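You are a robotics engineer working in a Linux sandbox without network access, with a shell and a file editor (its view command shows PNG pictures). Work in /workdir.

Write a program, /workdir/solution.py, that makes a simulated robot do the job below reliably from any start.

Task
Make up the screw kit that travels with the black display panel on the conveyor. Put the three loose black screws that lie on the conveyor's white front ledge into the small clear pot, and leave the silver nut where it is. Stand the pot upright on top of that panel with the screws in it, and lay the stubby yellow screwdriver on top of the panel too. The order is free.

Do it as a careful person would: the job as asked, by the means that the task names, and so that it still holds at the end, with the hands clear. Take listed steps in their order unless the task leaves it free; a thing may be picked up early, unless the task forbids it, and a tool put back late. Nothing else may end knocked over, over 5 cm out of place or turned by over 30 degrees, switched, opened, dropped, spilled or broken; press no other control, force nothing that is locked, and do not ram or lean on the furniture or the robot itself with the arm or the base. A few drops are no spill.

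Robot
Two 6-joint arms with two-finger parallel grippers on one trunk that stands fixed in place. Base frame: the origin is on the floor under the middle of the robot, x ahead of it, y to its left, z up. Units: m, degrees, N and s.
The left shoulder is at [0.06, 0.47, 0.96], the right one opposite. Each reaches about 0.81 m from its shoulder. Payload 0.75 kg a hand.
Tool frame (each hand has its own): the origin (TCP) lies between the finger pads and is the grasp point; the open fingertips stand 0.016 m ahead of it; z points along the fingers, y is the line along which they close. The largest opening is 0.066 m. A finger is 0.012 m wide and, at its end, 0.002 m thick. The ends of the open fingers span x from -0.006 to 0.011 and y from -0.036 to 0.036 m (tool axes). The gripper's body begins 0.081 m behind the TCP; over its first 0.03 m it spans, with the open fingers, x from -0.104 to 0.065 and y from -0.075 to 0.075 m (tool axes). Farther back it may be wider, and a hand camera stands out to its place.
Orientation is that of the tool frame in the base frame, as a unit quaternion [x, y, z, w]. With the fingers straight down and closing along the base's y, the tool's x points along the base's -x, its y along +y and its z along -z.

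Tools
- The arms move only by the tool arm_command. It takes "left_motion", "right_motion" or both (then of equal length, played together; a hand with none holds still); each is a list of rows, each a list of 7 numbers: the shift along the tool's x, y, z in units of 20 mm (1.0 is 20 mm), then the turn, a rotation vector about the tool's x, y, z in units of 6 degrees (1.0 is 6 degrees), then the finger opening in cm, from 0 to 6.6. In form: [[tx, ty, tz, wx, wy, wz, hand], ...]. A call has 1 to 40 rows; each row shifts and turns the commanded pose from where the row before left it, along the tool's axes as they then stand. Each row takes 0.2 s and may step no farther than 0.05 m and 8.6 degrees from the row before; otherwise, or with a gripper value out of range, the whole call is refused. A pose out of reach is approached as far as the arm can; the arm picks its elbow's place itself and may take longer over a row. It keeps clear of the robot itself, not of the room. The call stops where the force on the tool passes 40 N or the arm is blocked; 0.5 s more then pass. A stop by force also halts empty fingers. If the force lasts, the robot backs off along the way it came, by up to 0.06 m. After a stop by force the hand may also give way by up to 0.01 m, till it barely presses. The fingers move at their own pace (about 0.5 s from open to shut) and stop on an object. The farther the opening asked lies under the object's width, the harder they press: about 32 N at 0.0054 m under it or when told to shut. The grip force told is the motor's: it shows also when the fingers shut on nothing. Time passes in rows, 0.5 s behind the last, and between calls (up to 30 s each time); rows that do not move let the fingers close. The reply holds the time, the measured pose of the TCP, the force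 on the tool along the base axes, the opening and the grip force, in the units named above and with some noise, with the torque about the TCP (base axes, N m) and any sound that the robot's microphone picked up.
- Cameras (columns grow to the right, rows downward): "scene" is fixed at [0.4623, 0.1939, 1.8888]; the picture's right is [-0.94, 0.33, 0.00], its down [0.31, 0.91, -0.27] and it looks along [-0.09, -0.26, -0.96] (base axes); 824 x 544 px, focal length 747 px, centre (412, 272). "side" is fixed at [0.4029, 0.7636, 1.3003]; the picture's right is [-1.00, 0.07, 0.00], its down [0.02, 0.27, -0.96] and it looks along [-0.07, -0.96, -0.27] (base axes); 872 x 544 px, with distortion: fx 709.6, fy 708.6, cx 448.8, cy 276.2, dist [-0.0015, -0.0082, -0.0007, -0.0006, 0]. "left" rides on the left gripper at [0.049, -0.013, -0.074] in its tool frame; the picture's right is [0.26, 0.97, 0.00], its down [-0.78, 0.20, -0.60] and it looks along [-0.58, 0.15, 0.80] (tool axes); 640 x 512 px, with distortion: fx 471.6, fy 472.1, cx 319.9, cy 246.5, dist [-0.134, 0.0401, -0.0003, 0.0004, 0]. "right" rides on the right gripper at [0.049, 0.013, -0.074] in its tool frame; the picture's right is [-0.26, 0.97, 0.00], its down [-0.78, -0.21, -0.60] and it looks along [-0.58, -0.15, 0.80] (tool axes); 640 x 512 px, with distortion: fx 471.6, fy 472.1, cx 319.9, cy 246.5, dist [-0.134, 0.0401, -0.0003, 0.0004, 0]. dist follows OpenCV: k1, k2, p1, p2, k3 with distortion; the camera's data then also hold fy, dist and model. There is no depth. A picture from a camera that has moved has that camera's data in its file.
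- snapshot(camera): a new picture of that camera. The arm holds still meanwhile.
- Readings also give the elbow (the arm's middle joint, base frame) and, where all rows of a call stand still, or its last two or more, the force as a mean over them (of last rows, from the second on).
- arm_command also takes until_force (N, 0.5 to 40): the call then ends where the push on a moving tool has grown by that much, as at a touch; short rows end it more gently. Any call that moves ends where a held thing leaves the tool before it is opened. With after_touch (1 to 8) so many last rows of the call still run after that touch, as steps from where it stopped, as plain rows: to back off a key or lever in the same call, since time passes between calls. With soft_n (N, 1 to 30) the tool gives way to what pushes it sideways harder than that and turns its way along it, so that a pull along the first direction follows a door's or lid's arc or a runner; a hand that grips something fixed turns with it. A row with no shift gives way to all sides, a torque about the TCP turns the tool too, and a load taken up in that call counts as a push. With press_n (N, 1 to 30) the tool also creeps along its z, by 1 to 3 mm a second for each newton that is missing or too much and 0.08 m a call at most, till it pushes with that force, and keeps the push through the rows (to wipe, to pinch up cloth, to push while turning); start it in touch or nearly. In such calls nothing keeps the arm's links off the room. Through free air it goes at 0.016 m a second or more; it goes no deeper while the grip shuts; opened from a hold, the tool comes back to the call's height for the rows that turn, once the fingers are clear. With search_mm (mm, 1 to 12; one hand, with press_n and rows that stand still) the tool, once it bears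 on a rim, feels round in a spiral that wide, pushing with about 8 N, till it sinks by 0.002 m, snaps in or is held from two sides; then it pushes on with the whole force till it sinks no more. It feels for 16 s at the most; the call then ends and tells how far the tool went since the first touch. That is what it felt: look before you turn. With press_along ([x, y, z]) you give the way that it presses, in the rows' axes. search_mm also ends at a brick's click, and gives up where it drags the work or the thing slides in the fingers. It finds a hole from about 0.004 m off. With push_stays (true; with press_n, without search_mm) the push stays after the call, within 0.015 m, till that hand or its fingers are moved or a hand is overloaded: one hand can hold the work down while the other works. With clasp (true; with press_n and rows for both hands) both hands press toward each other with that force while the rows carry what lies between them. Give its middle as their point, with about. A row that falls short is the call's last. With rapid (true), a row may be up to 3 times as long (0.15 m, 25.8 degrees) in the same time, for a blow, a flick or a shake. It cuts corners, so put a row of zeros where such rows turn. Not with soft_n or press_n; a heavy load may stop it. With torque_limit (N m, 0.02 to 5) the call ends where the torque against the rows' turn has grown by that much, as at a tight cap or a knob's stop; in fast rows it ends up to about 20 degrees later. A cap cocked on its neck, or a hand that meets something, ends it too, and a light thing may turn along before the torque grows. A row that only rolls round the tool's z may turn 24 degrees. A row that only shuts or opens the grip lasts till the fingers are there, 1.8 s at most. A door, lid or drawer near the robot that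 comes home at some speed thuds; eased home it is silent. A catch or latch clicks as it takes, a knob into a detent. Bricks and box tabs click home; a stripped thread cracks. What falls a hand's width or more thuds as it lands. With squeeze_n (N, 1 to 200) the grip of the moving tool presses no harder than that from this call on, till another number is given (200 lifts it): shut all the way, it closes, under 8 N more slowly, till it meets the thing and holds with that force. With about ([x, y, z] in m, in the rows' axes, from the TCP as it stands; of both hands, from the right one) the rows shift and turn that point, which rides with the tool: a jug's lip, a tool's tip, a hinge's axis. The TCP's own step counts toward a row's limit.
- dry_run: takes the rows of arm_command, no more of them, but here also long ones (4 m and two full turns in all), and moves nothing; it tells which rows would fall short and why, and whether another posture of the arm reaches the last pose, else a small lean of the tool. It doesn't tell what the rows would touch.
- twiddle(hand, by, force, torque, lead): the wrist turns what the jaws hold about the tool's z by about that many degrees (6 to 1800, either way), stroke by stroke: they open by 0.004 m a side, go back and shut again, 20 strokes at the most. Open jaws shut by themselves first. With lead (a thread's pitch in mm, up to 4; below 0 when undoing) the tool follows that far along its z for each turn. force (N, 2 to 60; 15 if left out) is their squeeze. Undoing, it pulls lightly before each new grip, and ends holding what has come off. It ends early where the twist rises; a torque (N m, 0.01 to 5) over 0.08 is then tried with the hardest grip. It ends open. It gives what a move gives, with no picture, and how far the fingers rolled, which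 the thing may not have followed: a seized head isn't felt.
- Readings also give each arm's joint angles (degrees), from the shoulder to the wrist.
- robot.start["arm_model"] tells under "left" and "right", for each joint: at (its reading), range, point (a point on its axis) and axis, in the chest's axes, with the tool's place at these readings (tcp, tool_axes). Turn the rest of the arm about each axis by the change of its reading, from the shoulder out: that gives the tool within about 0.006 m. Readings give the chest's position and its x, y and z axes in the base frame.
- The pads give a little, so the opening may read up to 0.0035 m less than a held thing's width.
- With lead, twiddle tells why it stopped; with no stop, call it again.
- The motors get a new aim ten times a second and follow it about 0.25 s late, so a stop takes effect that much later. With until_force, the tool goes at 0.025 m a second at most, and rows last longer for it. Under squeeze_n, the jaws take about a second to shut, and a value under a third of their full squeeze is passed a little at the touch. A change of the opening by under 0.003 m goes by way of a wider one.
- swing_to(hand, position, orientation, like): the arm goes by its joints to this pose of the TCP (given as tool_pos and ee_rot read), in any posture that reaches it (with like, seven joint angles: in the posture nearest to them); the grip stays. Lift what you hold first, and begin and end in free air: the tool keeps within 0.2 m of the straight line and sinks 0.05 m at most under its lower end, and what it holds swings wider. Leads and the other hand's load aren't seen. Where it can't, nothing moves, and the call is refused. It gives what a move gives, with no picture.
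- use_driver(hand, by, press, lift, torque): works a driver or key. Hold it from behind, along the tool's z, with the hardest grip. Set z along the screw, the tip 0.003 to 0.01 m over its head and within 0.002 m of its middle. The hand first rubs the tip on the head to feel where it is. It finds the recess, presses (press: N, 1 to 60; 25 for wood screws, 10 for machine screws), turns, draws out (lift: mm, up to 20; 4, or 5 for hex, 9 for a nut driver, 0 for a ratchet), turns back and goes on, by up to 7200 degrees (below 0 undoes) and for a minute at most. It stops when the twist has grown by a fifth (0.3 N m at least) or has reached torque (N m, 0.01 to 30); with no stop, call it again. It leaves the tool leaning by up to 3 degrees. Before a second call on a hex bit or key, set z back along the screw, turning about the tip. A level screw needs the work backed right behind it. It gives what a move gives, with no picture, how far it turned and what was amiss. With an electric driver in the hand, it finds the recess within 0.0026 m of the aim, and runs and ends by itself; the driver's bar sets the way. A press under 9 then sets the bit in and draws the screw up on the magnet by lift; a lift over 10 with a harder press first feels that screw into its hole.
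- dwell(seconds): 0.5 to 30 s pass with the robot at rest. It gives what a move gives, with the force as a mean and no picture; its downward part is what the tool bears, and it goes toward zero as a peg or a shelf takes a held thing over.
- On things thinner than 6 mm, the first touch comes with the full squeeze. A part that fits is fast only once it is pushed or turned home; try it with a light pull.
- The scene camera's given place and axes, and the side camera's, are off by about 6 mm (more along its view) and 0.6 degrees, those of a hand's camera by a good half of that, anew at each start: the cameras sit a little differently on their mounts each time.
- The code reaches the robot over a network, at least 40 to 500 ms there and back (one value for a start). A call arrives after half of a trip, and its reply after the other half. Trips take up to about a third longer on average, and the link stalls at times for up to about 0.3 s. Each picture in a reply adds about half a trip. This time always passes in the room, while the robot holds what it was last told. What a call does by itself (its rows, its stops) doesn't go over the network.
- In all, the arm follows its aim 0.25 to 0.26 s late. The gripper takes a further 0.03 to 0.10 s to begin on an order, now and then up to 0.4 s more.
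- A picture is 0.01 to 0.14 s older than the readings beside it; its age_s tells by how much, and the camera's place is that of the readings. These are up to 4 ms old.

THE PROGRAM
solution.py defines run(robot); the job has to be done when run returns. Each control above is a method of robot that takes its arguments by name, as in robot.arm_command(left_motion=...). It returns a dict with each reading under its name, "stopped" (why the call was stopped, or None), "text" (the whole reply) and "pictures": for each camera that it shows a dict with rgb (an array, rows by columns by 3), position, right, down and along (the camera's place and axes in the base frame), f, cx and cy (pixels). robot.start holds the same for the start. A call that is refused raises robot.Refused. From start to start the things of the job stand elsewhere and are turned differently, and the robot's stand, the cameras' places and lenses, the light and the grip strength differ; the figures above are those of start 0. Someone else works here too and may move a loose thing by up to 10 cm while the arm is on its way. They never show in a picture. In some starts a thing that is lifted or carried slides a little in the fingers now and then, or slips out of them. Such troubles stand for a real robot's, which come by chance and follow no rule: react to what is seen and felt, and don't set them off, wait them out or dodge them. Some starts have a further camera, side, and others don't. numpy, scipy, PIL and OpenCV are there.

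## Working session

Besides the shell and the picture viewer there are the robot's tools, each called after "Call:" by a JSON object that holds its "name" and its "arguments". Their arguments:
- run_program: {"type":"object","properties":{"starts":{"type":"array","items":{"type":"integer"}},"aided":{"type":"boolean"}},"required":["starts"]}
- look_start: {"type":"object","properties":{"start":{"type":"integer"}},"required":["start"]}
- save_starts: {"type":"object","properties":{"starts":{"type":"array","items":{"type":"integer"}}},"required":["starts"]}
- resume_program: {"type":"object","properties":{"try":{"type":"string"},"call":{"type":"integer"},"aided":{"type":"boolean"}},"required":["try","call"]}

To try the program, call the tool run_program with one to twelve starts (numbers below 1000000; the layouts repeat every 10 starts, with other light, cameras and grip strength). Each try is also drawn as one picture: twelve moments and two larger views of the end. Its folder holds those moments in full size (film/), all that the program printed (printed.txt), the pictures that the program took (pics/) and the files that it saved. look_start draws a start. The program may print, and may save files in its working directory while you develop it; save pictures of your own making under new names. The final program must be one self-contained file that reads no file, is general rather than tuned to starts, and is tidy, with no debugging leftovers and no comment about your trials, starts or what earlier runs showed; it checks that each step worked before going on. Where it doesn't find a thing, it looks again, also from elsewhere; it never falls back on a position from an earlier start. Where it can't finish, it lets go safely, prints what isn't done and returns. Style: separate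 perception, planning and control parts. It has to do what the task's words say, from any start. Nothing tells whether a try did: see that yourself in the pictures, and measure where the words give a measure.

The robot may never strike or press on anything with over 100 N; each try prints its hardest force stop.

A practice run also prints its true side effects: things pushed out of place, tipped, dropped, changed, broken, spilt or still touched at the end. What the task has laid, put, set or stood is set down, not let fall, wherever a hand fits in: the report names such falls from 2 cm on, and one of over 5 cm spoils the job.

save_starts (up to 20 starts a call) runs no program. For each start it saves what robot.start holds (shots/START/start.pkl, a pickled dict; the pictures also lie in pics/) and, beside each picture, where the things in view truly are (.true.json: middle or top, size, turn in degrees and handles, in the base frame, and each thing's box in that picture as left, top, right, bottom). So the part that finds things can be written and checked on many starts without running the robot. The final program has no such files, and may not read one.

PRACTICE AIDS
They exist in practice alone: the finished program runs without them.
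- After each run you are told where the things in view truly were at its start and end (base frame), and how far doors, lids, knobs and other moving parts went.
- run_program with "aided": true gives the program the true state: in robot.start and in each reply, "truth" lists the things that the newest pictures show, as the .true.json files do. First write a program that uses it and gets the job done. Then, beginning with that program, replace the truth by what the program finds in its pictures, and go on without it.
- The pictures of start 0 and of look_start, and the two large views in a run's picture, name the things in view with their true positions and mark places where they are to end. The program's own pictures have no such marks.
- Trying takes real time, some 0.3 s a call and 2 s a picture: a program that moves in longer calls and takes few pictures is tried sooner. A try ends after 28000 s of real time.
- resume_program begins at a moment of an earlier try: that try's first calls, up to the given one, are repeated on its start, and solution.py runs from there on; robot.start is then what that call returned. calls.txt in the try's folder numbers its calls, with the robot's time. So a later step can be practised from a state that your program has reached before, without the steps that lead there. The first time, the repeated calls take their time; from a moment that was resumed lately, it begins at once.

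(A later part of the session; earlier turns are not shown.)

```bash
cd /workdir; ls runs | tail -15; cat runs/019_start126/printed.txt | tail -30; cat runs/019_start126/trace.txt | cut -c1-220 | head -120
```

```text
013_start109
013_start110
013_start116
019_start101
019_start110
019_start120
019_start121
019_start122
019_start123
019_start126
019_start128
019_start224
019_start234
019_start275
019_start299
Setback: the right arm was stopped in row 5 (right hand): the held thing left the tool; the commanded pose is now the measured one
Setback: the right arm was stopped in row 3 (right hand): the force on the tool passed its limit at 40 N (the readings are from after the stop); the commanded pose is now the measured one
Not done: the pot is not on the panel; only 1 of 3 screws were seen in the pot
~  l t=4.1 to [0.2599 0.4701 1.1   ] by [-13.7 371.3 -71.7] err [-2.5  3.2  0.7] F [8.6 0.  6.5] gap 0.066
~  r t=8.9 to [ 0.2597 -0.4699  1.1   ] by [ -33.3 -270.   -72.6] err [-1.2 -1.5  0.1] F [10.6  1.8  9.3] gap 0.066
#  pic 0 scene
> map_scene () -> None (screwdriver[0.362  0.0774 0.9165]@136/f0.9000, pot[ 0.3639 -0.1155  0.93  ]@0/f0.9000, screw[0.344  0.0245 0.9035]@167/f0.9000, screw[ 0.3619 -0.1863  0.9035]@15/f0.9000, screw[ 0.3619 -0.0496  0.
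~  l t=19.1 to [0.324  0.4701 0.985 ] by [  66.7   -3.2 -115.7] err [ 0.3  3.4 -1.2] F [-0.4  1.1  6.7] gap 0.066
#  pic 1 left
~  l t=22.8 to [0.324  0.5001 0.985 ] by [-0.1 26.7  1.5] err [ 1.3 -5.3 -0.3] F [-5.  -1.3 -3.4] gap 0.066
#  pic 2 left
~  l t=26.8 to [0.324  0.4401 0.985 ] by [ -1.6 -54.7   0.1] err [-1.   0.8 -0.3] F [-2.1  1.6  0.8] gap 0.066
#  pic 3 left
~  l t=29.7 to [0.3079 0.4425 1.1   ] by [-15.2   1.7 115.3] err [ 2.5 -0.2 -5. ] F [ 1.6  1.2 -8.2] gap 0.066
~  l t=33.7 to [0.2599 0.4701 1.1   ] by [-50.5  27.8   5. ] err [-0.5 -0.6  1.7] F [ 9.5 -1.5  4.7] gap 0.066
> choose_hand (.) -> (left, ([1.44 att[316.  42.   0.] [0.3598 0.0796 0.9162]], [2.70 att[346.  42.   0.] [0.571  0.1254 1.0372]])) 
~  l t=41.3 to [0.2599 0.4701 1.1   ] by [ 0.6  0.6 -1.7] err [-0.5  0.  -0.5] F [ 7.2 -1.4  3.7] gap 0.066
~  l t=46.1 to [0.3419 0.0967 0.9852] by [  82.5 -373.4 -114.3] err [-0.8  1.6 -2.7] F [-8.6 10.4 -1.1] gap 0.066
#  pic 4 left
> look_closer (left, screwdriver[0.362  0.0774 0.9165]@136/f0.9000, att[316.  42.   0.]) -> screwdriver[0.3784 0.0953 0.9165]@140/f0.9000 (screwdriver[0.3784 0.0953 0.9165]@140/f0.9000, screw[0.3596 0.047  0.9035]@168/f0
~  l t=49.6 to [0.376  0.0973 0.9522] by [ 34.2  -0.2 -30.9] err [ 1.   1.1 -0.5] F [-9.   9.6 -0.8] gap 0.054
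#  pic 5 left
> see (left) -> screwdriver[0.3812 0.095  0.9165]@139/f0.9000 
~  l t=51.5 to [0.3788 0.097  0.9162] by [  1.   -0.3 -36.1] err [ 0.8 -0.8  1. ] F [ 0.1 -2.4  6.3] gap 0.054
~    set_fingers tcp [0.3809 0.0967 0.917 ] F [ 2.6 -3.3  5.7] gap 0.0348
> grip (screwdriver[0.3784 0.0953 0.9165]@140/f0.9000, att[320.  42.   0.]) -> screwdriver[0.3812 0.095  0.9165]@139/f0.9000 
> take (screwdriver[0.362  0.0774 0.9165]@136/f0.9000, patch[0.554  0.1247 1.021 ]) -> (left, screwdriver[0.3812 0.095  0.9165]@139/f0.9000, [1.52 att[320.  42.   0.] [0.3809 0.0967 0.917 ]], [2.90 att[350.  42.   0.] [0
~  l t=54.1 to [0.3809 0.0967 0.965 ] by [ 0.  0. 48.] err [ -0.3  -1.1 -13.5] F [  0.6   0.5 -10.2] gap 0.0348
~  l t=55.2 to [0.3809 0.0967 0.965 ] by [ 0.3  1.1 13.5] err [-1.  -0.6 -0.4] F [  0.1  -0.4 -10.2] gap 0.0348
~  l t=56.8 to [0.3704 0.1431 0.965 ] by [-9.5 47.   0.4] err [-0.6  0.1  1.3] F [ 10.4 -10.9  -2.4] gap 0.0348
~  l t=58.6 to [0.3704 0.1431 1.066 ] by [ 0.6 -0.1 99.7] err [-0.7  0.9  1.8] F [-0.2  0.6 -9.4] gap 0.0348
~  l t=61.4 to [0.5873 0.1431 1.066 ] by [217.6  -0.9  -1.8] err [-1.1 -0.9 -2.5] F [-19.3  14.   -9.4] gap 0.0347
~  l t=62.7 to [0.5873 0.1431 1.052 ] by [  1.1   0.9 -11.5] err [-0.8 -1.2 -0.2] F [ 12.4 -10.4   5.8] gap 0.0347
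~  l t=64.1 to [0.5865 0.1419 1.042 ] by [ 0.   0.  -9.8] err [0.1 0.2 0.5] F [ 12.2 -10.6   4.5] gap 0.0347
~    touch_down tcp [0.5865 0.1421 1.0402] F [ 12.3 -10.5   5.6] gap 0.0347
~    touch_down tcp [0.5866 0.142  1.0396] F [10.1 -7.7  4.8] gap 0.0347
~    touch_down tcp [0.5866 0.1422 1.0368] F [ 9.8 -9.9  4.4] gap 0.0347
~    touch_down tcp [0.587  0.1419 1.0366] F [10.2 -8.6  5.4] gap 0.0347
~    touch_down tcp [0.5871 0.1424 1.0346] F [ 16.6 -12.8   7.3] gap 0.0347
~    touch_down tcp [0.5874 0.1424 1.0345] F [ 16.7 -14.1   8.7] gap 0.0347
~    touch_down tcp [0.5876 0.1426 1.0345] F [ 15.8 -12.6   9.9] gap 0.0347
~    touch_down tcp [0.5875 0.1429 1.0345] F [-1.7  1.5 -3.9] gap 0.0347
~    set_fingers tcp [0.5866 0.1427 1.0338] F [ 3.4 -1.9 -0.2] gap 0.0407
~    set_fingers tcp [0.5868 0.1428 1.0339] F [10.7 -9.5  4.6] gap 0.0537
~  l t=74.7 to [0.5606 0.1481 1.1036] by [-26.2   5.3  69.7] err [ 2.  -0.3 -3.1] F [-0.3  1.  -8.2] gap 0.0537
#  pic 6 left
> see (left) -> screwdriver[0.5847 0.1383 1.0375]@164/f1.0210 
~  l t=78.8 to [0.2599 0.4701 1.1   ] by [-303.7  323.1   -0.9] err [-5.2 -1.3  5. ] F [ 7.9 -1.5  4.1] gap 0.0657
#  pic 7 scene
> map_scene () -> None (screwdriver[0.5744 0.1267 1.0375]@165/f1.0210, pot[ 0.364  -0.1155  0.93  ]@0/f0.9000, screw[0.344  0.0245 0.9035]@167/f0.9000, screw[ 0.3621 -0.1862  0.9035]@15/f0.9000, screw[ 0.3619 -0.0496  0.
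~  r t=88.0 to [ 0.324  -0.4699  0.985 ] by [  65.8    1.6 -115.1] err [-0.2 -1.5 -2.8] F [-1.1 -0.8  5.6] gap 0.066
#  pic 8 right
~  r t=91.7 to [ 0.324  -0.4999  0.985 ] by [  0.3 -28.5   3. ] err [ 0.9  5.3 -1.5] F [-3.1  2.1 -5.3] gap 0.066
#  pic 9 right
~  r t=94.7 to [ 0.3097 -0.4934  1.1   ] by [-15.4   1.5 116.1] err [-0.5 -0.8 -2.9] F [ 0.3  0.3 -9.7] gap 0.066
~  r t=98.6 to [ 0.2597 -0.4699  1.1   ] by [-49.5  24.3   2.9] err [-1.2  0.4  0.3] F [10.5 -0.6  8.3] gap 0.066
> choose_hand (.) -> (right, ([0.29 att[15.  6. -4.] [ 0.3614 -0.1854  0.9168]], [0.13 att[0. 4. 0.] [ 0.3611 -0.1155  0.9358]])) 
~  r t=103.2 to [ 0.3721 -0.1745  0.9906] by [ 113.8  294.9 -109.7] err [0.  0.8 1.7] F [-8.6 -9.4 -2.4] gap 0.066
#  pic 10 right
> look_closer (right, screw[ 0.3621 -0.1862  0.9035]@15/f0.9000, att[15.  6. -4.]) -> screw[ 0.37   -0.1832  0.9035]@11/f0.9000 (pot[ 0.3746 -0.114   0.93  ]@0/f0.9000, screw[ 0.37   -0.1832  0.9035]@11/f0.9000, screwdri
~  r t=106.3 to [ 0.3696 -0.1832  0.9622] by [ -1.9 -10.8 -30.4] err [ 1.2 -2.4 -8.3] F [13.9 13.5  1.2] gap 0.04
~  r t=107.5 to [ 0.3696 -0.1832  0.9622] by [-1.2  2.4  8.3] err [-0.3  1.  -0.5] F [-0.3 -0.5 -8.9] gap 0.04
#  pic 11 right
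> see (right) -> screw[ 0.3708 -0.1828  0.9035]@11/f0.9000 
~    set_fingers tcp [ 0.3694 -0.1817  0.9642] F [-1.7 -2.5 -9. ] gap 0.02
~  r t=110.3 to [ 0.3705 -0.1829  0.9282] by [  1.1  -1.2 -36. ] err [0.6 0.8 0.6] F [2.1 2.5 6.6] gap 0.02
~  r t=111.5 to [ 0.3705 -0.1829  0.9282] by [-0.6 -0.8 -0.6] err [-0.7 -0.5 -1.9] F [13.3 14.4 -0.1] gap 0.02
#  pic 12 right
> see (right) -> screw[ 0.3717 -0.1829  0.9035]@14/f0.9000 
~  r t=112.8 to [ 0.3713 -0.1829  0.9282] by [ 2.2 -0.8  2. ] err [0.7 0.6 2.8] F [-1.3 -0.5 -8.5] gap 0.02
~  r t=113.9 to [ 0.3713 -0.1829  0.9282] by [-0.7 -0.6 -2.8] err [0.2 0.2 0.4] F [13.3 12.7  0.5] gap 0.02
#  pic 13 right
> see (right) -> screw[ 0.3714 -0.1832  0.9035]@14/f0.9000 
~  r t=115.5 to [ 0.3705 -0.182   0.9202] by [ 0.   0.  -8.6] err [ 1.9 -1.9  0.5] F [2.3 2.1 6.8] gap 0.02
~    touch_down tcp [ 0.3728 -0.1836  0.9191] F [1.5 2.2 6.1] gap 0.02
~    touch_down tcp [ 0.3731 -0.1835  0.9167] F [1.3 1.5 6.3] gap 0.02
~    touch_down tcp [ 0.3729 -0.1838  0.9154] F [ 3.4  2.1 10. ] gap 0.02
~    touch_down tcp [ 0.373  -0.1838  0.9154] F [ 3.4  4.2 14.4] gap 0.0202
~    touch_down tcp [ 0.373  -0.1837  0.9153] F [ 3.7  4.7 18.4] gap 0.0204
~    touch_down tcp [ 0.373  -0.1837  0.9153] F [ 0.5  1.1 14.2] gap 0.0204
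#  pic 14 right
> see (right) -> screw[ 0.3716 -0.1829  0.9026]@9/f0.8991 
~    set_fingers tcp [ 0.3748 -0.186   0.9151] F [ 0.6 -0.2 11. ] gap 0.0034
> grip (screw[ 0.37   -0.1832  0.9035]@11/f0.9000, att[11.  6.  0.]) -> screw[ 0.3716 -0.1829  0.9026]@9/f0.8991 
> take (screw[ 0.3621 -0.1862  0.9035]@15/f0.9000, None) -> (right, screw[ 0.3716 -0.1829  0.9026]@9/f0.8991, [0.15 att[11.  6.  0.] [ 0.3748 -0.186   0.9151]], [0.23 att[15.  8.  0.] [ 0.3714 -0.1148  0.9344]]) 
~  r t=122.7 to [ 0.3748 -0.186   0.9631] by [ 0.  0. 48.] err [-0.6  0.2 -1. ] F [-0.5  0.  -9.6] gap 0.0035
~  r t=124.2 to [ 0.3526 -0.1198  0.9655] by [-21.6  66.    3.4] err [ 1.2 -1.7  1.4] F [-10.6 -14.4  -4.8] gap 0.0035
#  pic 15 right
> see (right) -> pot[ 0.3741 -0.1141  0.93  ]@0/f0.9000 
~  r t=126.5 to [ 0.3751 -0.1138  0.9565] by [ 21.9   6.5 -10.6] err [1.2 0.1 0.1] F [-12.1 -13.2  -2.5] gap 0.0035
#  pic 16 right
> see (right) -> pot[ 0.375  -0.1125  0.93  ]@0/f0.9000 
~  r t=129.2 to [ 0.376  -0.1122  0.9365] by [  0.5   0.3 -20.5] err [ 0.5 -2.5 -1.2] F [2.7 2.4 6.5] gap 0.0035
~    set_fingers tcp [ 0.3765 -0.1147  0.935 ] F [5.2 4.8 2.5] gap 0.009
~    set_fingers tcp [ 0.3765 -0.1147  0.9349] F [4.8 6.2 3.4] gap 0.0059
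~  r t=133.8 to [ 0.3765 -0.1147  0.9749] by [ 0.  0. 40.] err [ 0.8  2.  -2.3] F [ 0.6  1.9 -8. ] gap 0.0059
> choose_hand (.) -> (right, ([0.00 att[ 0. 27.  0.] [ 0.3657 -0.1125  0.9831]])) 
~  r t=135.5 to [ 0.3657 -0.1125  0.9831] by [-11.6   0.2  10.5] err [-0.   0.8  3. ] F [ 9.5 16.6  1.4] gap 0.066
#  pic 17 right
> count_screws (job n=1 A=86) -> None 
~  r t=138.4 to [ 0.3476 -0.1311  1.1   ] by [-17.4 -20.5 113.9] err [-0.7  0.1  0. ] F [ 1.2 -1.2 -9.1] gap 0.066
~  r t=142.0 to [ 0.2597 -0.4699  1.1   ] by [ -87.2 -338.9    0. ] err [-2.   0.   5.3] F [10.6  0.7  7.4] gap 0.066
#  pic 18 scene
> map_scene () -> None (screwdriver[0.5744 0.1267 1.0375]@165/f1.0210, pot[ 0.365  -0.1158  0.93  ]@0/f0.9000, screw[0.344  0.0245 0.9035]@167/f0.9000, screw[ 0.3619 -0.0496  0.9035]@-10/f0.9000)
> choose_hand (.) -> (right, ([1.65 att[347.   6.   8.] [0.3363 0.0243 0.9174]], [0.17 att[0. 4. 0.] [ 0.3621 -0.1158  0.9358]])) 
~  r t=151.7 to [0.354  0.0074 0.9905] by [  96.5  477.4 -114.8] err [ 0.4  0.1 -3.7] F [-15.6 -26.3  -9.7] gap 0.066
#  pic 19 right
> look_closer (right, screw[0.344  0.0245 0.9035]@167/f0.9000, att[347.   6.   8.]) -> screw[0.355  0.0255 0.9035]@167/f0.9000 (screw[0.355  0.0255 0.9035]@167/f0.9000, screwdriver[0.5854 0.1278 1.0375]@165/f1.0210, pot[
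~  r t=154.8 to [0.3472 0.0253 0.9634] by [ -6.6  16.7 -23.4] err [-1.2 -3.1 -1.1] F [-13.  -26.1  -4.5] gap 0.04
~  r t=155.9 to [0.3472 0.0253 0.9634] by [1.2 3.1 1.1] err [1.7 2.4 0.7] F [-14.8 -27.9  -8.6] gap 0.04
~  r t=157.1 to [0.3472 0.0253 0.9634] by [-1.7 -2.4 -0.7] err [ -1.8  -1.9 -11. ] F [11.8 22.1  5. ] gap 0.04
~  r t=158.3 to [0.3472 0.0253 0.9634] by [ 1.8  1.9 11. ] err [ 1.5 -1.4 -6.8] F [15.3 30.6  5.4] gap 0.04
#  pic 20 right
> see (right) -> screw[0.3551 0.026  0.9035]@167/f0.9000 
~    set_fingers tcp [0.349  0.0242 0.9568] F [12.2 24.6  3.1] gap 0.02
~  r t=160.9 to [0.3473 0.0257 0.9294] by [ -1.7   1.5 -27.4] err [1.  0.5 2.1] F [3.3 5.3 7.2] gap 0.02
#  pic 21 right
> see (right) -> screw[0.3557 0.0263 0.9035]@167/f0.9000 
~  r t=162.4 to [0.3479 0.0275 0.9214] by [  0.    0.  -10.3] err [-0.2 -1.2 -2.2] F [4.8 6.  6.7] gap 0.02
~    touch_down tcp [0.348  0.0265 0.9182] F [3.8 5.7 7.1] gap 0.02
~    touch_down tcp [0.348  0.0268 0.9167] F [3.1 4.4 6.6] gap 0.02
~    touch_down tcp [0.3481 0.0269 0.9162] F [ 5.   8.8 11.5] gap 0.0202
~    touch_down tcp [0.3481 0.027  0.9161] F [ 5.   8.7 13.7] gap 0.0204
```

```bash
cd /workdir/dev; cat src/00_head.py src/10_perception.py
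```

```text
"""Make up the screw kit: three screws into the pot, pot and screwdriver onto the panel.

The fixed camera maps the conveyor. Every grasp and every release is then steered by the
hand's own camera, which is calibrated on the fingertips, because the motors' readings
are too coarse for a screw. Lengths are in metres and angles in radians.
"""
from collections import Counter
from dataclasses import dataclass, replace
from itertools import combinations, product

import cv2
import numpy as np
from scipy import ndimage
from scipy.optimize import least_squares
from scipy.spatial.transform import Rotation

DEG = np.pi / 180
UP = np.array([0.0, 0.0, 1.0])

SCREW, POT, DRIVER = "screw", "pot", "screwdriver"

# Nominal sizes of the furniture and of the things; heights are confirmed by touch.
LEDGE_Z, LEDGE_WIDTH = 0.900, 0.130
PANEL_Z, PANEL_HUMP_Z, PANEL_LENGTH, PANEL_WIDTH = 1.021, 1.050, 0.452, 0.206
SCREEN_LENGTH, SCREEN_WIDTH, FRAME_WIDTH = 0.232, 0.182, 0.012
POT_HEIGHT, POT_RIM_RADIUS, POT_FOOT_RADIUS, CONTENT_DEPTH = 0.030, 0.0189, 0.0161, 0.022
SCREW_COUNT, SCREW_LENGTH, SCREW_AXIS_HEIGHT = 3, 0.020, 0.0035
HANDLE_RADIUS, HANDLE_SETBACK, COLLAR_WIDTH, DRIVER_TIP_REACH = 0.0165, 0.005, 0.022, 0.070

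# The gripper in its tool frame. A finger section is (z, least x, greatest x, inner y, outer y),
# with y counted outward from the edge of the gap.
FULL_GAP = 0.066
FINGERTIP = np.array([0.0025, 0.0, 0.016])
FINGER_SECTIONS = np.array([[0.016, -0.0025, 0.0075, 0.0000, 0.002],
                            [-0.004, -0.0100, 0.0145, 0.0015, 0.008],
                            [-0.024, -0.0175, 0.0215, 0.0030, 0.017],
                            [-0.045, -0.0260, 0.0300, 0.0045, 0.021],
                            [-0.060, -0.0260, 0.0300, 0.0055, 0.022]])


def turn(vector):
    """The rotation matrix of a rotation vector (or of many)."""
    return Rotation.from_rotvec(vector).as_matrix()


def rotation_vector(matrix):
    return Rotation.from_matrix(matrix).as_rotvec()


def heading(angle):
    """The level unit vector at that angle from the base's x."""
    return np.stack([np.cos(angle), np.sin(angle), np.zeros_like(angle)], axis=-1)


def bearing(vector):
    return np.arctan2(vector[..., 1], vector[..., 0])


def wrapped(angle, period=2 * np.pi):
    return (angle + period / 2) % period - period / 2


def apart(a, b):
    """The distance of two points as seen from above."""
    return np.linalg.norm((a - b)[..., :2], axis=-1)


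def at_height(point, z):
    return np.array([point[0], point[1], z])


def finger_corners(gap, side):
    """Corner points of one finger (side is 1 or -1) in the tool frame."""
    return np.array([[x, side * (gap / 2 + y), z] for z, x0, x1, y0, y1 in FINGER_SECTIONS
                     for x in (x0, x1) for y in (y0, y1)])


# ======================================================================== perception

def is_panel(floor):
    return floor > (LEDGE_Z + PANEL_Z) / 2


@dataclass(eq=False)
class Thing:
    """A loose thing: a point on it, the height of what bears it, and the way its tip points."""
    kind: str
    point: np.ndarray
    floor: float
    angle: float = 0.0

    @property
    def spine(self):
        """Points along the thing's length; only the screwdriver needs more than one."""
        reaches = np.linspace(-0.02, DRIVER_TIP_REACH, 7) if self.kind == DRIVER else [0.0]
        return np.array([self.point + reach * heading(self.angle) for reach in reaches])

    def set_on(self, spot):
        """The same thing, borne at that point of a surface."""
        return replace(self, point=spot + (self.point[2] - self.floor) * UP, floor=spot[2])

    def surroundings(self, reach):
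        return Patch(at_height(self.point, self.floor), reach, reach)


@dataclass
class Patch:
    """A level rectangle of a surface; `half_x` runs along the heading `angle`."""
    centre: np.ndarray
    half_x: float
    half_y: float
    angle: float = 0.0

    def grid(self, step, height=0.0, margin=0.0):
        return level_grid(self.centre + height * UP, self.half_x + margin, self.half_y + margin,
                          step, self.angle)

    def shifted(self, offset):
        return replace(self, centre=self.centre + offset)

    def inset(self, points):
        """How far points lie within the rectangle's edge."""
        local = abs((points - self.centre) @ turn(self.angle * UP))
        return np.minimum(self.half_x - local[..., 0], self.half_y - local[..., 1])


class View:
    """A picture together with its camera; `blind` marks pixels that the fingers cover."""

    def __init__(self, picture, origin=None, axes=None):
        self.rgb = np.asarray(picture["rgb"], np.float32)
        self.origin = np.asarray(picture["position"], float) if origin is None else origin
        self.axes = camera_axes(picture) if axes is None else axes
        self.focal = np.array([picture["f"], picture.get("fy", picture["f"])])
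        self.centre = np.array([picture["cx"], picture["cy"]])
        self.distortion = np.asarray(picture.get("dist", np.zeros(5)), float)
        self.grey = self.rgb.mean(2)
        self.dark = 0.4 * np.percentile(self.grey, 92)
        self.blind = np.zeros(self.grey.shape, np.uint8)

    def project(self, points):
        local = (points - self.origin) @ self.axes
        depth = np.maximum(local[..., 2], 1e-3)
        x, y = local[..., 0] / depth, local[..., 1] / depth
        k1, k2, p1, p2, k3 = self.distortion
        r2 = np.minimum(x * x + y * y, 1.5)
        radial = 1 + r2 * (k1 + r2 * (k2 + r2 * k3))
        bent = np.stack([x * radial + 2 * p1 * x * y + p2 * (r2 + 2 * x * x),
                         y * radial + 2 * p2 * x * y + p1 * (r2 + 2 * y * y)], axis=-1)
        return np.clip(bent * self.focal + self.centre, -3000, 3000).astype(np.float32)

    def hide(self, corners):
        """Mark the dark body that lies within these corners as blocking the sight."""
        body = np.zeros_like(self.blind)
        cv2.fillConvexPoly(body, cv2.convexHull(self.project(corners).astype(np.int32)), 1)
        labels, count = ndimage.label(body & (self.grey < 1.35 * self.dark))
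        if count:
            body = labels == 1 + np.argmax(np.bincount(labels.ravel())[1:])
            self.blind |= cv2.dilate(body.astype(np.uint8), np.ones((5, 5), np.uint8))

    def sample(self, points, image=None):
        """The picture's values at a 2-d array of points, and which of them are in sight."""
        pixels = self.project(points)
        values = cv2.remap(self.rgb if image is None else image, pixels, None, cv2.INTER_LINEAR,
                           borderMode=cv2.BORDER_REPLICATE)
        hidden = cv2.remap(self.blind, pixels, None, cv2.INTER_NEAREST, borderValue=1)
        return values, hidden == 0

    def in_line(self, point, z):
        """The point of that height that lies on the same line of sight."""
        return point + (point - self.origin) * (z - point[2]) / (point - self.origin)[2]

    def pixel_size(self, point):
        return np.linalg.norm(point - self.origin) / self.focal[0]


def camera_axes(picture):
    axes = np.column_stack([picture["right"], picture["down"], picture["along"]])
    return Rotation.from_matrix(axes).as_matrix()


def level_grid(centre, half_x, half_y, step, angle=0.0):
    """Points of a level plane; rows run along the heading `angle`, columns across it."""
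    a = np.arange(-round(half_x / step), round(half_x / step) + 1) * step
    b = np.arange(-round(half_y / step), round(half_y / step) + 1) * step
    return (centre + a[:, None, None] * heading(angle)
            + b[None, :, None] * heading(angle + np.pi / 2))


def blobs(mask, least_pixels):
    """The connected parts of a mask, each as (window, mask within the window)."""
    labels, _ = ndimage.label(mask, np.ones((3, 3)))
    for number, box in enumerate(ndimage.find_objects(labels), 1):
        if np.count_nonzero(labels[box] == number) >= least_pixels:
            pad = max(part.stop - part.start for part in box) // 2 + 3
            window = tuple(slice(max(part.start - pad, 0), part.stop + pad) for part in box)
            yield window, labels[window] == number


def long_axis(points):
    return np.linalg.svd(points - points.mean(0), full_matrices=False)[2][0]


def find_fingertips(view, gap):
    """The inner front corners of both fingertips, in a view given in the tool frame."""
    corners = []
    for side in (1, -1):
        expected = np.array([FINGER_SECTIONS[0, 2], side * gap / 2, FINGERTIP[2]])
        grid = level_grid(expected, 0.014, 0.014, 0.0001)
        grey = view.sample(grid)[0].mean(2)
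        black, white = np.percentile(grey, [2, 85])
        parts = [grid[window][part] for window, part in blobs(grey < (black + white) / 2, 1000)]
        if not parts or black > 0.5 * white:
            return None
        outward = np.array([-1.0, side, 0.0])
        finger = max(parts, key=lambda points: (points @ outward).max())
        corners.append(finger[np.argmin(finger @ outward)])
    span = corners[0] - corners[1]
    if abs(span[1] / gap - 1) > 0.13 or abs(span[0] / gap) > 0.035:
        return None
    return np.array(corners)


def is_screw_shaped(along, across, area):
    """Whether a spot has a screw's size and, unlike a nut, is slender with one wider end."""
    length, width = np.ptp(along), np.ptp(across)
    return (0.016 < length < 0.028 and 0.005 < width < 0.014
            and area < 0.7 * length * width and along.std() > 2.1 * across.std())


def find_screws(view, patch):
    """Black screws on a lighter ground; the point is the middle of the screw's length."""
    pixel = view.pixel_size(patch.centre)
    step = np.clip(pixel / 2, 0.00025, 0.0006)
    grid = patch.grid(step, SCREW_AXIS_HEIGHT, SCREW_LENGTH)
    colour, in_sight = view.sample(grid)
    grey = colour.mean(2)
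    span = np.ones((int(0.022 / step),) * 2, np.uint8)
    ground = cv2.morphologyEx(cv2.blur(grey, (7, 7)), cv2.MORPH_CLOSE, span)
    shade = grey / np.maximum(ground, 1)
    bright = 0.5 * np.percentile(ground, 90)
    black = (shade < (0.5 if pixel > 0.0008 else 0.33)) & in_sight
    screws = []
    for window, part in blobs(ndimage.binary_fill_holes(black), 45e-6 / step ** 2):
        distance = ndimage.distance_transform_edt(~part) * step
        ring = (distance > 0.002) & (distance < 0.004) & in_sight[window]
        if not in_sight[window][distance < 1.5 * step].all() or not ring.any():
            continue
        points = grid[window][part]
        axis = long_axis(points)
        along, across = (points - points.mean(0)) @ axis, points @ np.cross(UP, axis)
        if (is_screw_shaped(along, across, len(points) * step ** 2)
                and np.percentile(shade[window][part], 40) < 0.38
                and np.percentile(grey[window][ring], 35) > bright):
            middle = (along.max() + along.min()) / 2
            head_first = across[along < middle].std() > across[along > middle].std()
            screws.append(Thing(SCREW, points.mean(0) + middle * axis, patch.centre[2],
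                                bearing(axis if head_first else -axis)))
    return [screw for screw in screws if patch.inset(screw.point) > 0]


def pot_outline(view, rims, normals):
    """Where the outline of a pot with each rim centre lies, along each outward normal."""
    drop = view.origin[2] - rims[:, 2:]
    shrink = drop / (drop + POT_HEIGHT)
    feet = rims + (1 - shrink) * (view.origin - rims) * [1, 1, 0]
    rim = rims[:, None] + POT_RIM_RADIUS * normals
    foot = feet[:, None] + POT_FOOT_RADIUS * shrink[:, None] * normals
    return np.where(((rim - foot) * normals).sum(2, keepdims=True) > 0, rim, foot)


def pot_scores(view, grey, rims, reach, filled):
    """For each rim centre, the share of the outline in sight that shows a sharp step in brightness.

    The step is taken over `reach` to either side, and must exceed the change just beyond the
    outline and along it. A `filled` pot must also be black inside.
    """
    normals = heading(np.linspace(0, 2 * np.pi, 48, endpoint=False))
    outline = pot_outline(view, rims, normals)
    (inner, inner_seen), (outer, outer_seen), (beyond, _) = (
        view.sample(outline + offset * reach * normals, grey) for offset in (-1, 1, 3))
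    ahead, behind = (view.sample(outline + offset * reach * np.cross(UP, normals), grey)[0]
                     for offset in (1, -1))
    unrest = np.maximum(abs(np.log(beyond / outer)), 1.3 * abs(np.log(ahead / behind)))
    step = np.clip((abs(np.log(outer / inner)) - unrest) / 0.03, -0.3, 1) * (inner > view.dark)
    seen = inner_seen & outer_seen
    if filled:
        wall = np.median(inner, axis=1, keepdims=True)
        content = view.sample(rims[:, None] + 0.006 * normals - CONTENT_DEPTH * UP, grey)[0]
        step *= (content < 0.5 * wall).mean(1, keepdims=True) > 0.15
        step *= abs(inner - wall) < 0.25 * wall
    else:
        step = np.where(inner < outer, step, np.minimum(step, 0.8)) * (outer > view.dark)
        seen = seen * np.where(outer > view.dark, 1.0, 0.4)
    return (step * seen).sum(1) / np.maximum(seen.sum(1), 0.45 * len(normals))


def find_pot(view, patch, taken=()):
    """The upright pot, by its faint outline, clear of `taken`; the point is its rim's centre.

    The screen mirrors lights that may pass for a pot, so there its screws must show as well.
    """
    grey = cv2.GaussianBlur(view.grey, (0, 0), 0.8) + 5
    pixel, filled = view.pixel_size(patch.centre + POT_HEIGHT * UP), is_panel(patch.centre[2])
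    rims = patch.grid(0.002, POT_HEIGHT).reshape(-1, 3)
    for point in taken:
        rims = rims[apart(rims, point) > POT_RIM_RADIUS]
    coarse = np.concatenate([pot_scores(view, grey, part, max(0.002, 1.5 * pixel), filled)
                             for part in np.array_split(rims, 8)])
    near = []
    for _ in range(3):
        distance = apart(rims, rims[np.argmax(coarse)])
        seed = rims[(distance < 0.005) & (coarse > coarse.max() - 0.1)].mean(0)
        coarse[distance < 0.005] = -1
        near += [level_grid(view.in_line(seed, z), 0.0036, 0.0036, 0.0003).reshape(-1, 3)
                 for z in seed[2] + np.linspace(-0.014, 0.010, 13)]
    near = np.vstack(near)
    fine = pot_scores(view, grey, near, max(0.0005, 1.5 * pixel), filled)
    if fine.max() < (0.62 if patch.half_y > 0.02 else 0.52):
        return []
    best = (fine > fine.max() - 0.03) & (apart(near, near[np.argmax(fine)]) < 0.006)
    return [Thing(POT, view.in_line(near[best].mean(0), rims[0, 2]), patch.centre[2])]


def find_driver(view, patch):
    """The screwdriver, by the two yellow ends of its handle; the point is in its thickest part."""
    step = 0.0006
    grid = patch.grid(step, HANDLE_RADIUS, 0.04)
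    colour, in_sight = view.sample(grid)
    red, green, blue = np.moveaxis(cv2.blur(colour, (3, 3)), -1, 0)
    yellow = (blue < 0.72 * green) & (green > 0.68 * red) & (green < 1.1 * red) & (red > 70)
    spots = [grid[window][part] for window, part in blobs(yellow & in_sight, 12e-6 / step ** 2)]
    for ends in combinations(sorted(spots, key=len, reverse=True)[:8], 2):
        first, second = (end.mean(0) for end in ends)
        middle, angle = (first + second) / 2, bearing(second - first)
        if 0.028 < apart(first, second) < 0.056 and is_handle(view, ends, middle, angle):
            tip_end = max(ends, key=lambda end: tip_signs(view, middle, end))
            angle = bearing(tip_end.mean(0) - middle)
            return [Thing(DRIVER, middle - HANDLE_SETBACK * heading(angle), patch.centre[2], angle)]
    return []


def is_handle(view, ends, middle, angle):
    """Whether two yellow spots have the size of the handle's ends, with a dark grip between."""
    lengths = [np.ptp(end @ heading(angle)) for end in ends]
    widths = [np.ptp(end @ heading(angle + np.pi / 2)) for end in ends]
    grip, in_sight = view.sample(level_grid(middle, 0.005, 0.008, 0.001, angle))
    yellow = view.sample(np.vstack(ends)[None, ::5])[0]
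    stretch = np.linalg.norm(view.origin - middle) / (view.origin - middle)[2]
    return (in_sight.all() and np.median(grip.max(2)) < 0.6 * np.median(yellow.max(2))
            and min(widths) > 0.012 and 0.022 < max(widths) < 0.044 * stretch
            and max(lengths) < 0.027 * stretch)


def tip_signs(view, handle, end):
    """What speaks for the tip being at this end: the collar's width, and a thin line beyond."""
    angle = bearing(end.mean(0) - handle)
    strip = level_grid(handle + 0.05 * heading(angle), 0.012, 0.016, 0.001, angle)
    grey = view.sample(strip)[0].mean(2)
    left, line, right = grey[:, :-12], grey[:, 6:-6], grey[:, 12:]
    contrast = (abs(2 * line - left - right) - abs(left - right)).max(1).mean()
    return contrast / 60 - abs(np.ptp(end @ heading(angle + np.pi / 2)) - COLLAR_WIDTH) / 0.006


FINDERS = {SCREW: find_screws, POT: find_pot, DRIVER: find_driver}


def find_things(view, patch):
    """All loose things on a patch, without screws in the pot and parts of the screwdriver."""
    drivers = find_driver(view, patch)
    taken = [point for driver in drivers for point in driver.spine]
    pots = find_pot(view, patch, taken)
    taken += [pot.point - depth * UP for pot in pots for depth in (0.0, CONTENT_DEPTH)]
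    return drivers + pots + [screw for screw in find_screws(view, patch) if all(
        apart(view.in_line(screw.point, point[2]), point) > POT_FOOT_RADIUS for point in taken)]


def black_area_in(view, pot):
    """How much of the pot's floor the screws cover, in a view from straight above."""
    step = 0.00025
    grid = level_grid(pot.point - CONTENT_DEPTH * UP, POT_RIM_RADIUS, POT_RIM_RADIUS, step)
    grey, radius = view.sample(grid)[0].mean(2), apart(grid, pot.point)
    wall = np.median(grey[(radius > POT_FOOT_RADIUS) & (radius < POT_RIM_RADIUS)])
    return np.count_nonzero((grey < 0.5 * wall) & (radius < POT_FOOT_RADIUS)) * step ** 2


@dataclass
class Conveyor:
    """The ledge, the panel and its screen. Their x leads from the ledge to the panel."""
    ledge: Patch
    panel: Patch
    screen: Patch

    @property
    def inward(self):
        return heading(self.ledge.angle)

    def shifted(self, offset):
        return Conveyor(*(patch.shifted(offset) for patch in (self.ledge, self.panel, self.screen)))

    def ledge_at(self, y):
        """The point of the ledge's middle line that has this y."""
        lengthwise = np.cross(UP, self.inward)
        return self.ledge.centre + lengthwise * (y - self.ledge.centre[1]) / lengthwise[1]


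def find_ledge(view):
    """The middle and the heading of the first white band ahead of the robot.

    Its front part counts most, since the panel may hide the rest.
    """
    step, best = 0.002, None
    width = round(LEDGE_WIDTH / step)
    for angle in np.arange(-15, 15.1, 0.5) * DEG:
        grid = level_grid(np.array([0.38, 0.0, LEDGE_Z]), 0.24, 0.4, step, angle)[:, ::4]
        colour, in_sight = view.sample(grid)
        profile = (colour.min(2) * in_sight).sum(1) / np.maximum(in_sight.sum(1), 10)
        strips = np.lib.stride_tricks.sliding_window_view(profile, width + 7)
        band = (strips[:, 3:width // 3].min(1) + strips[:, 3:width - 4].min(1)) / 2
        rise = band - (strips[:, 0] + strips[:, width - 2:].min(1)) / 2
        front = np.argmax(rise)
        if best is None or rise[front] > best[0]:
            middle = grid[front].mean(0) + (1.5 * step + LEDGE_WIDTH / 2) * heading(angle)
            best = rise[front], middle, angle
    return best[1:] if best[0] > 30 else None


def find_conveyor(view):
    """The ledge, and behind it the black panel with the lighter screen in its frame."""
    ledge = find_ledge(view)
    if ledge is None:
        return None
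    middle, angle = ledge
    step = 0.002
    grid = level_grid(at_height(middle + 0.2 * heading(angle), PANEL_Z), 0.17, 0.6, step, angle)
    colour, in_sight = view.sample(grid)
    light = colour.max(2)
    dark = light < 0.36 * np.percentile(light[in_sight], 90)
    darkness = (np.where(dark, 1, -1) * in_sight).astype(np.float32)
    x, y, _ = np.moveaxis(level_grid(np.zeros(3), PANEL_WIDTH / 2 + 0.01,
                                     PANEL_LENGTH / 2 + 0.01, step), -1, 0)
    body = (abs(x) < PANEL_WIDTH / 2) & (abs(y) < PANEL_LENGTH / 2)
    best = None
    for side in (1, -1):
        offset = side * ((PANEL_LENGTH - SCREEN_LENGTH) / 2 - FRAME_WIDTH)
        screen = (abs(x) < SCREEN_WIDTH / 2) & (abs(y - offset) < SCREEN_LENGTH / 2)
        frame = body & ~screen & (side * (y - offset) > -SCREEN_LENGTH / 2)
        pattern = np.select([frame, body & ~screen], [4, 1], -1).astype(np.float32)
        weight = cv2.matchTemplate(abs(darkness), abs(pattern), cv2.TM_CCORR)
        match = (cv2.matchTemplate(darkness, pattern, cv2.TM_CCORR)
                 / np.maximum(weight, 0.6 * abs(pattern).sum()))
        row, column = np.unravel_index(np.argmax(match), match.shape)
        score = match[row, column]
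        if best is None or score > best[0]:
            panel = grid[row + pattern.shape[0] // 2, column + pattern.shape[1] // 2]
            best = score, panel, panel + offset * heading(angle + np.pi / 2)
    if best[0] < 0.5:
        return None
    return Conveyor(Patch(middle, LEDGE_WIDTH / 2, 0.5, angle),
                    Patch(best[1], PANEL_WIDTH / 2, PANEL_LENGTH / 2, angle),
                    Patch(best[2], SCREEN_WIDTH / 2, SCREEN_LENGTH / 2, angle))
```

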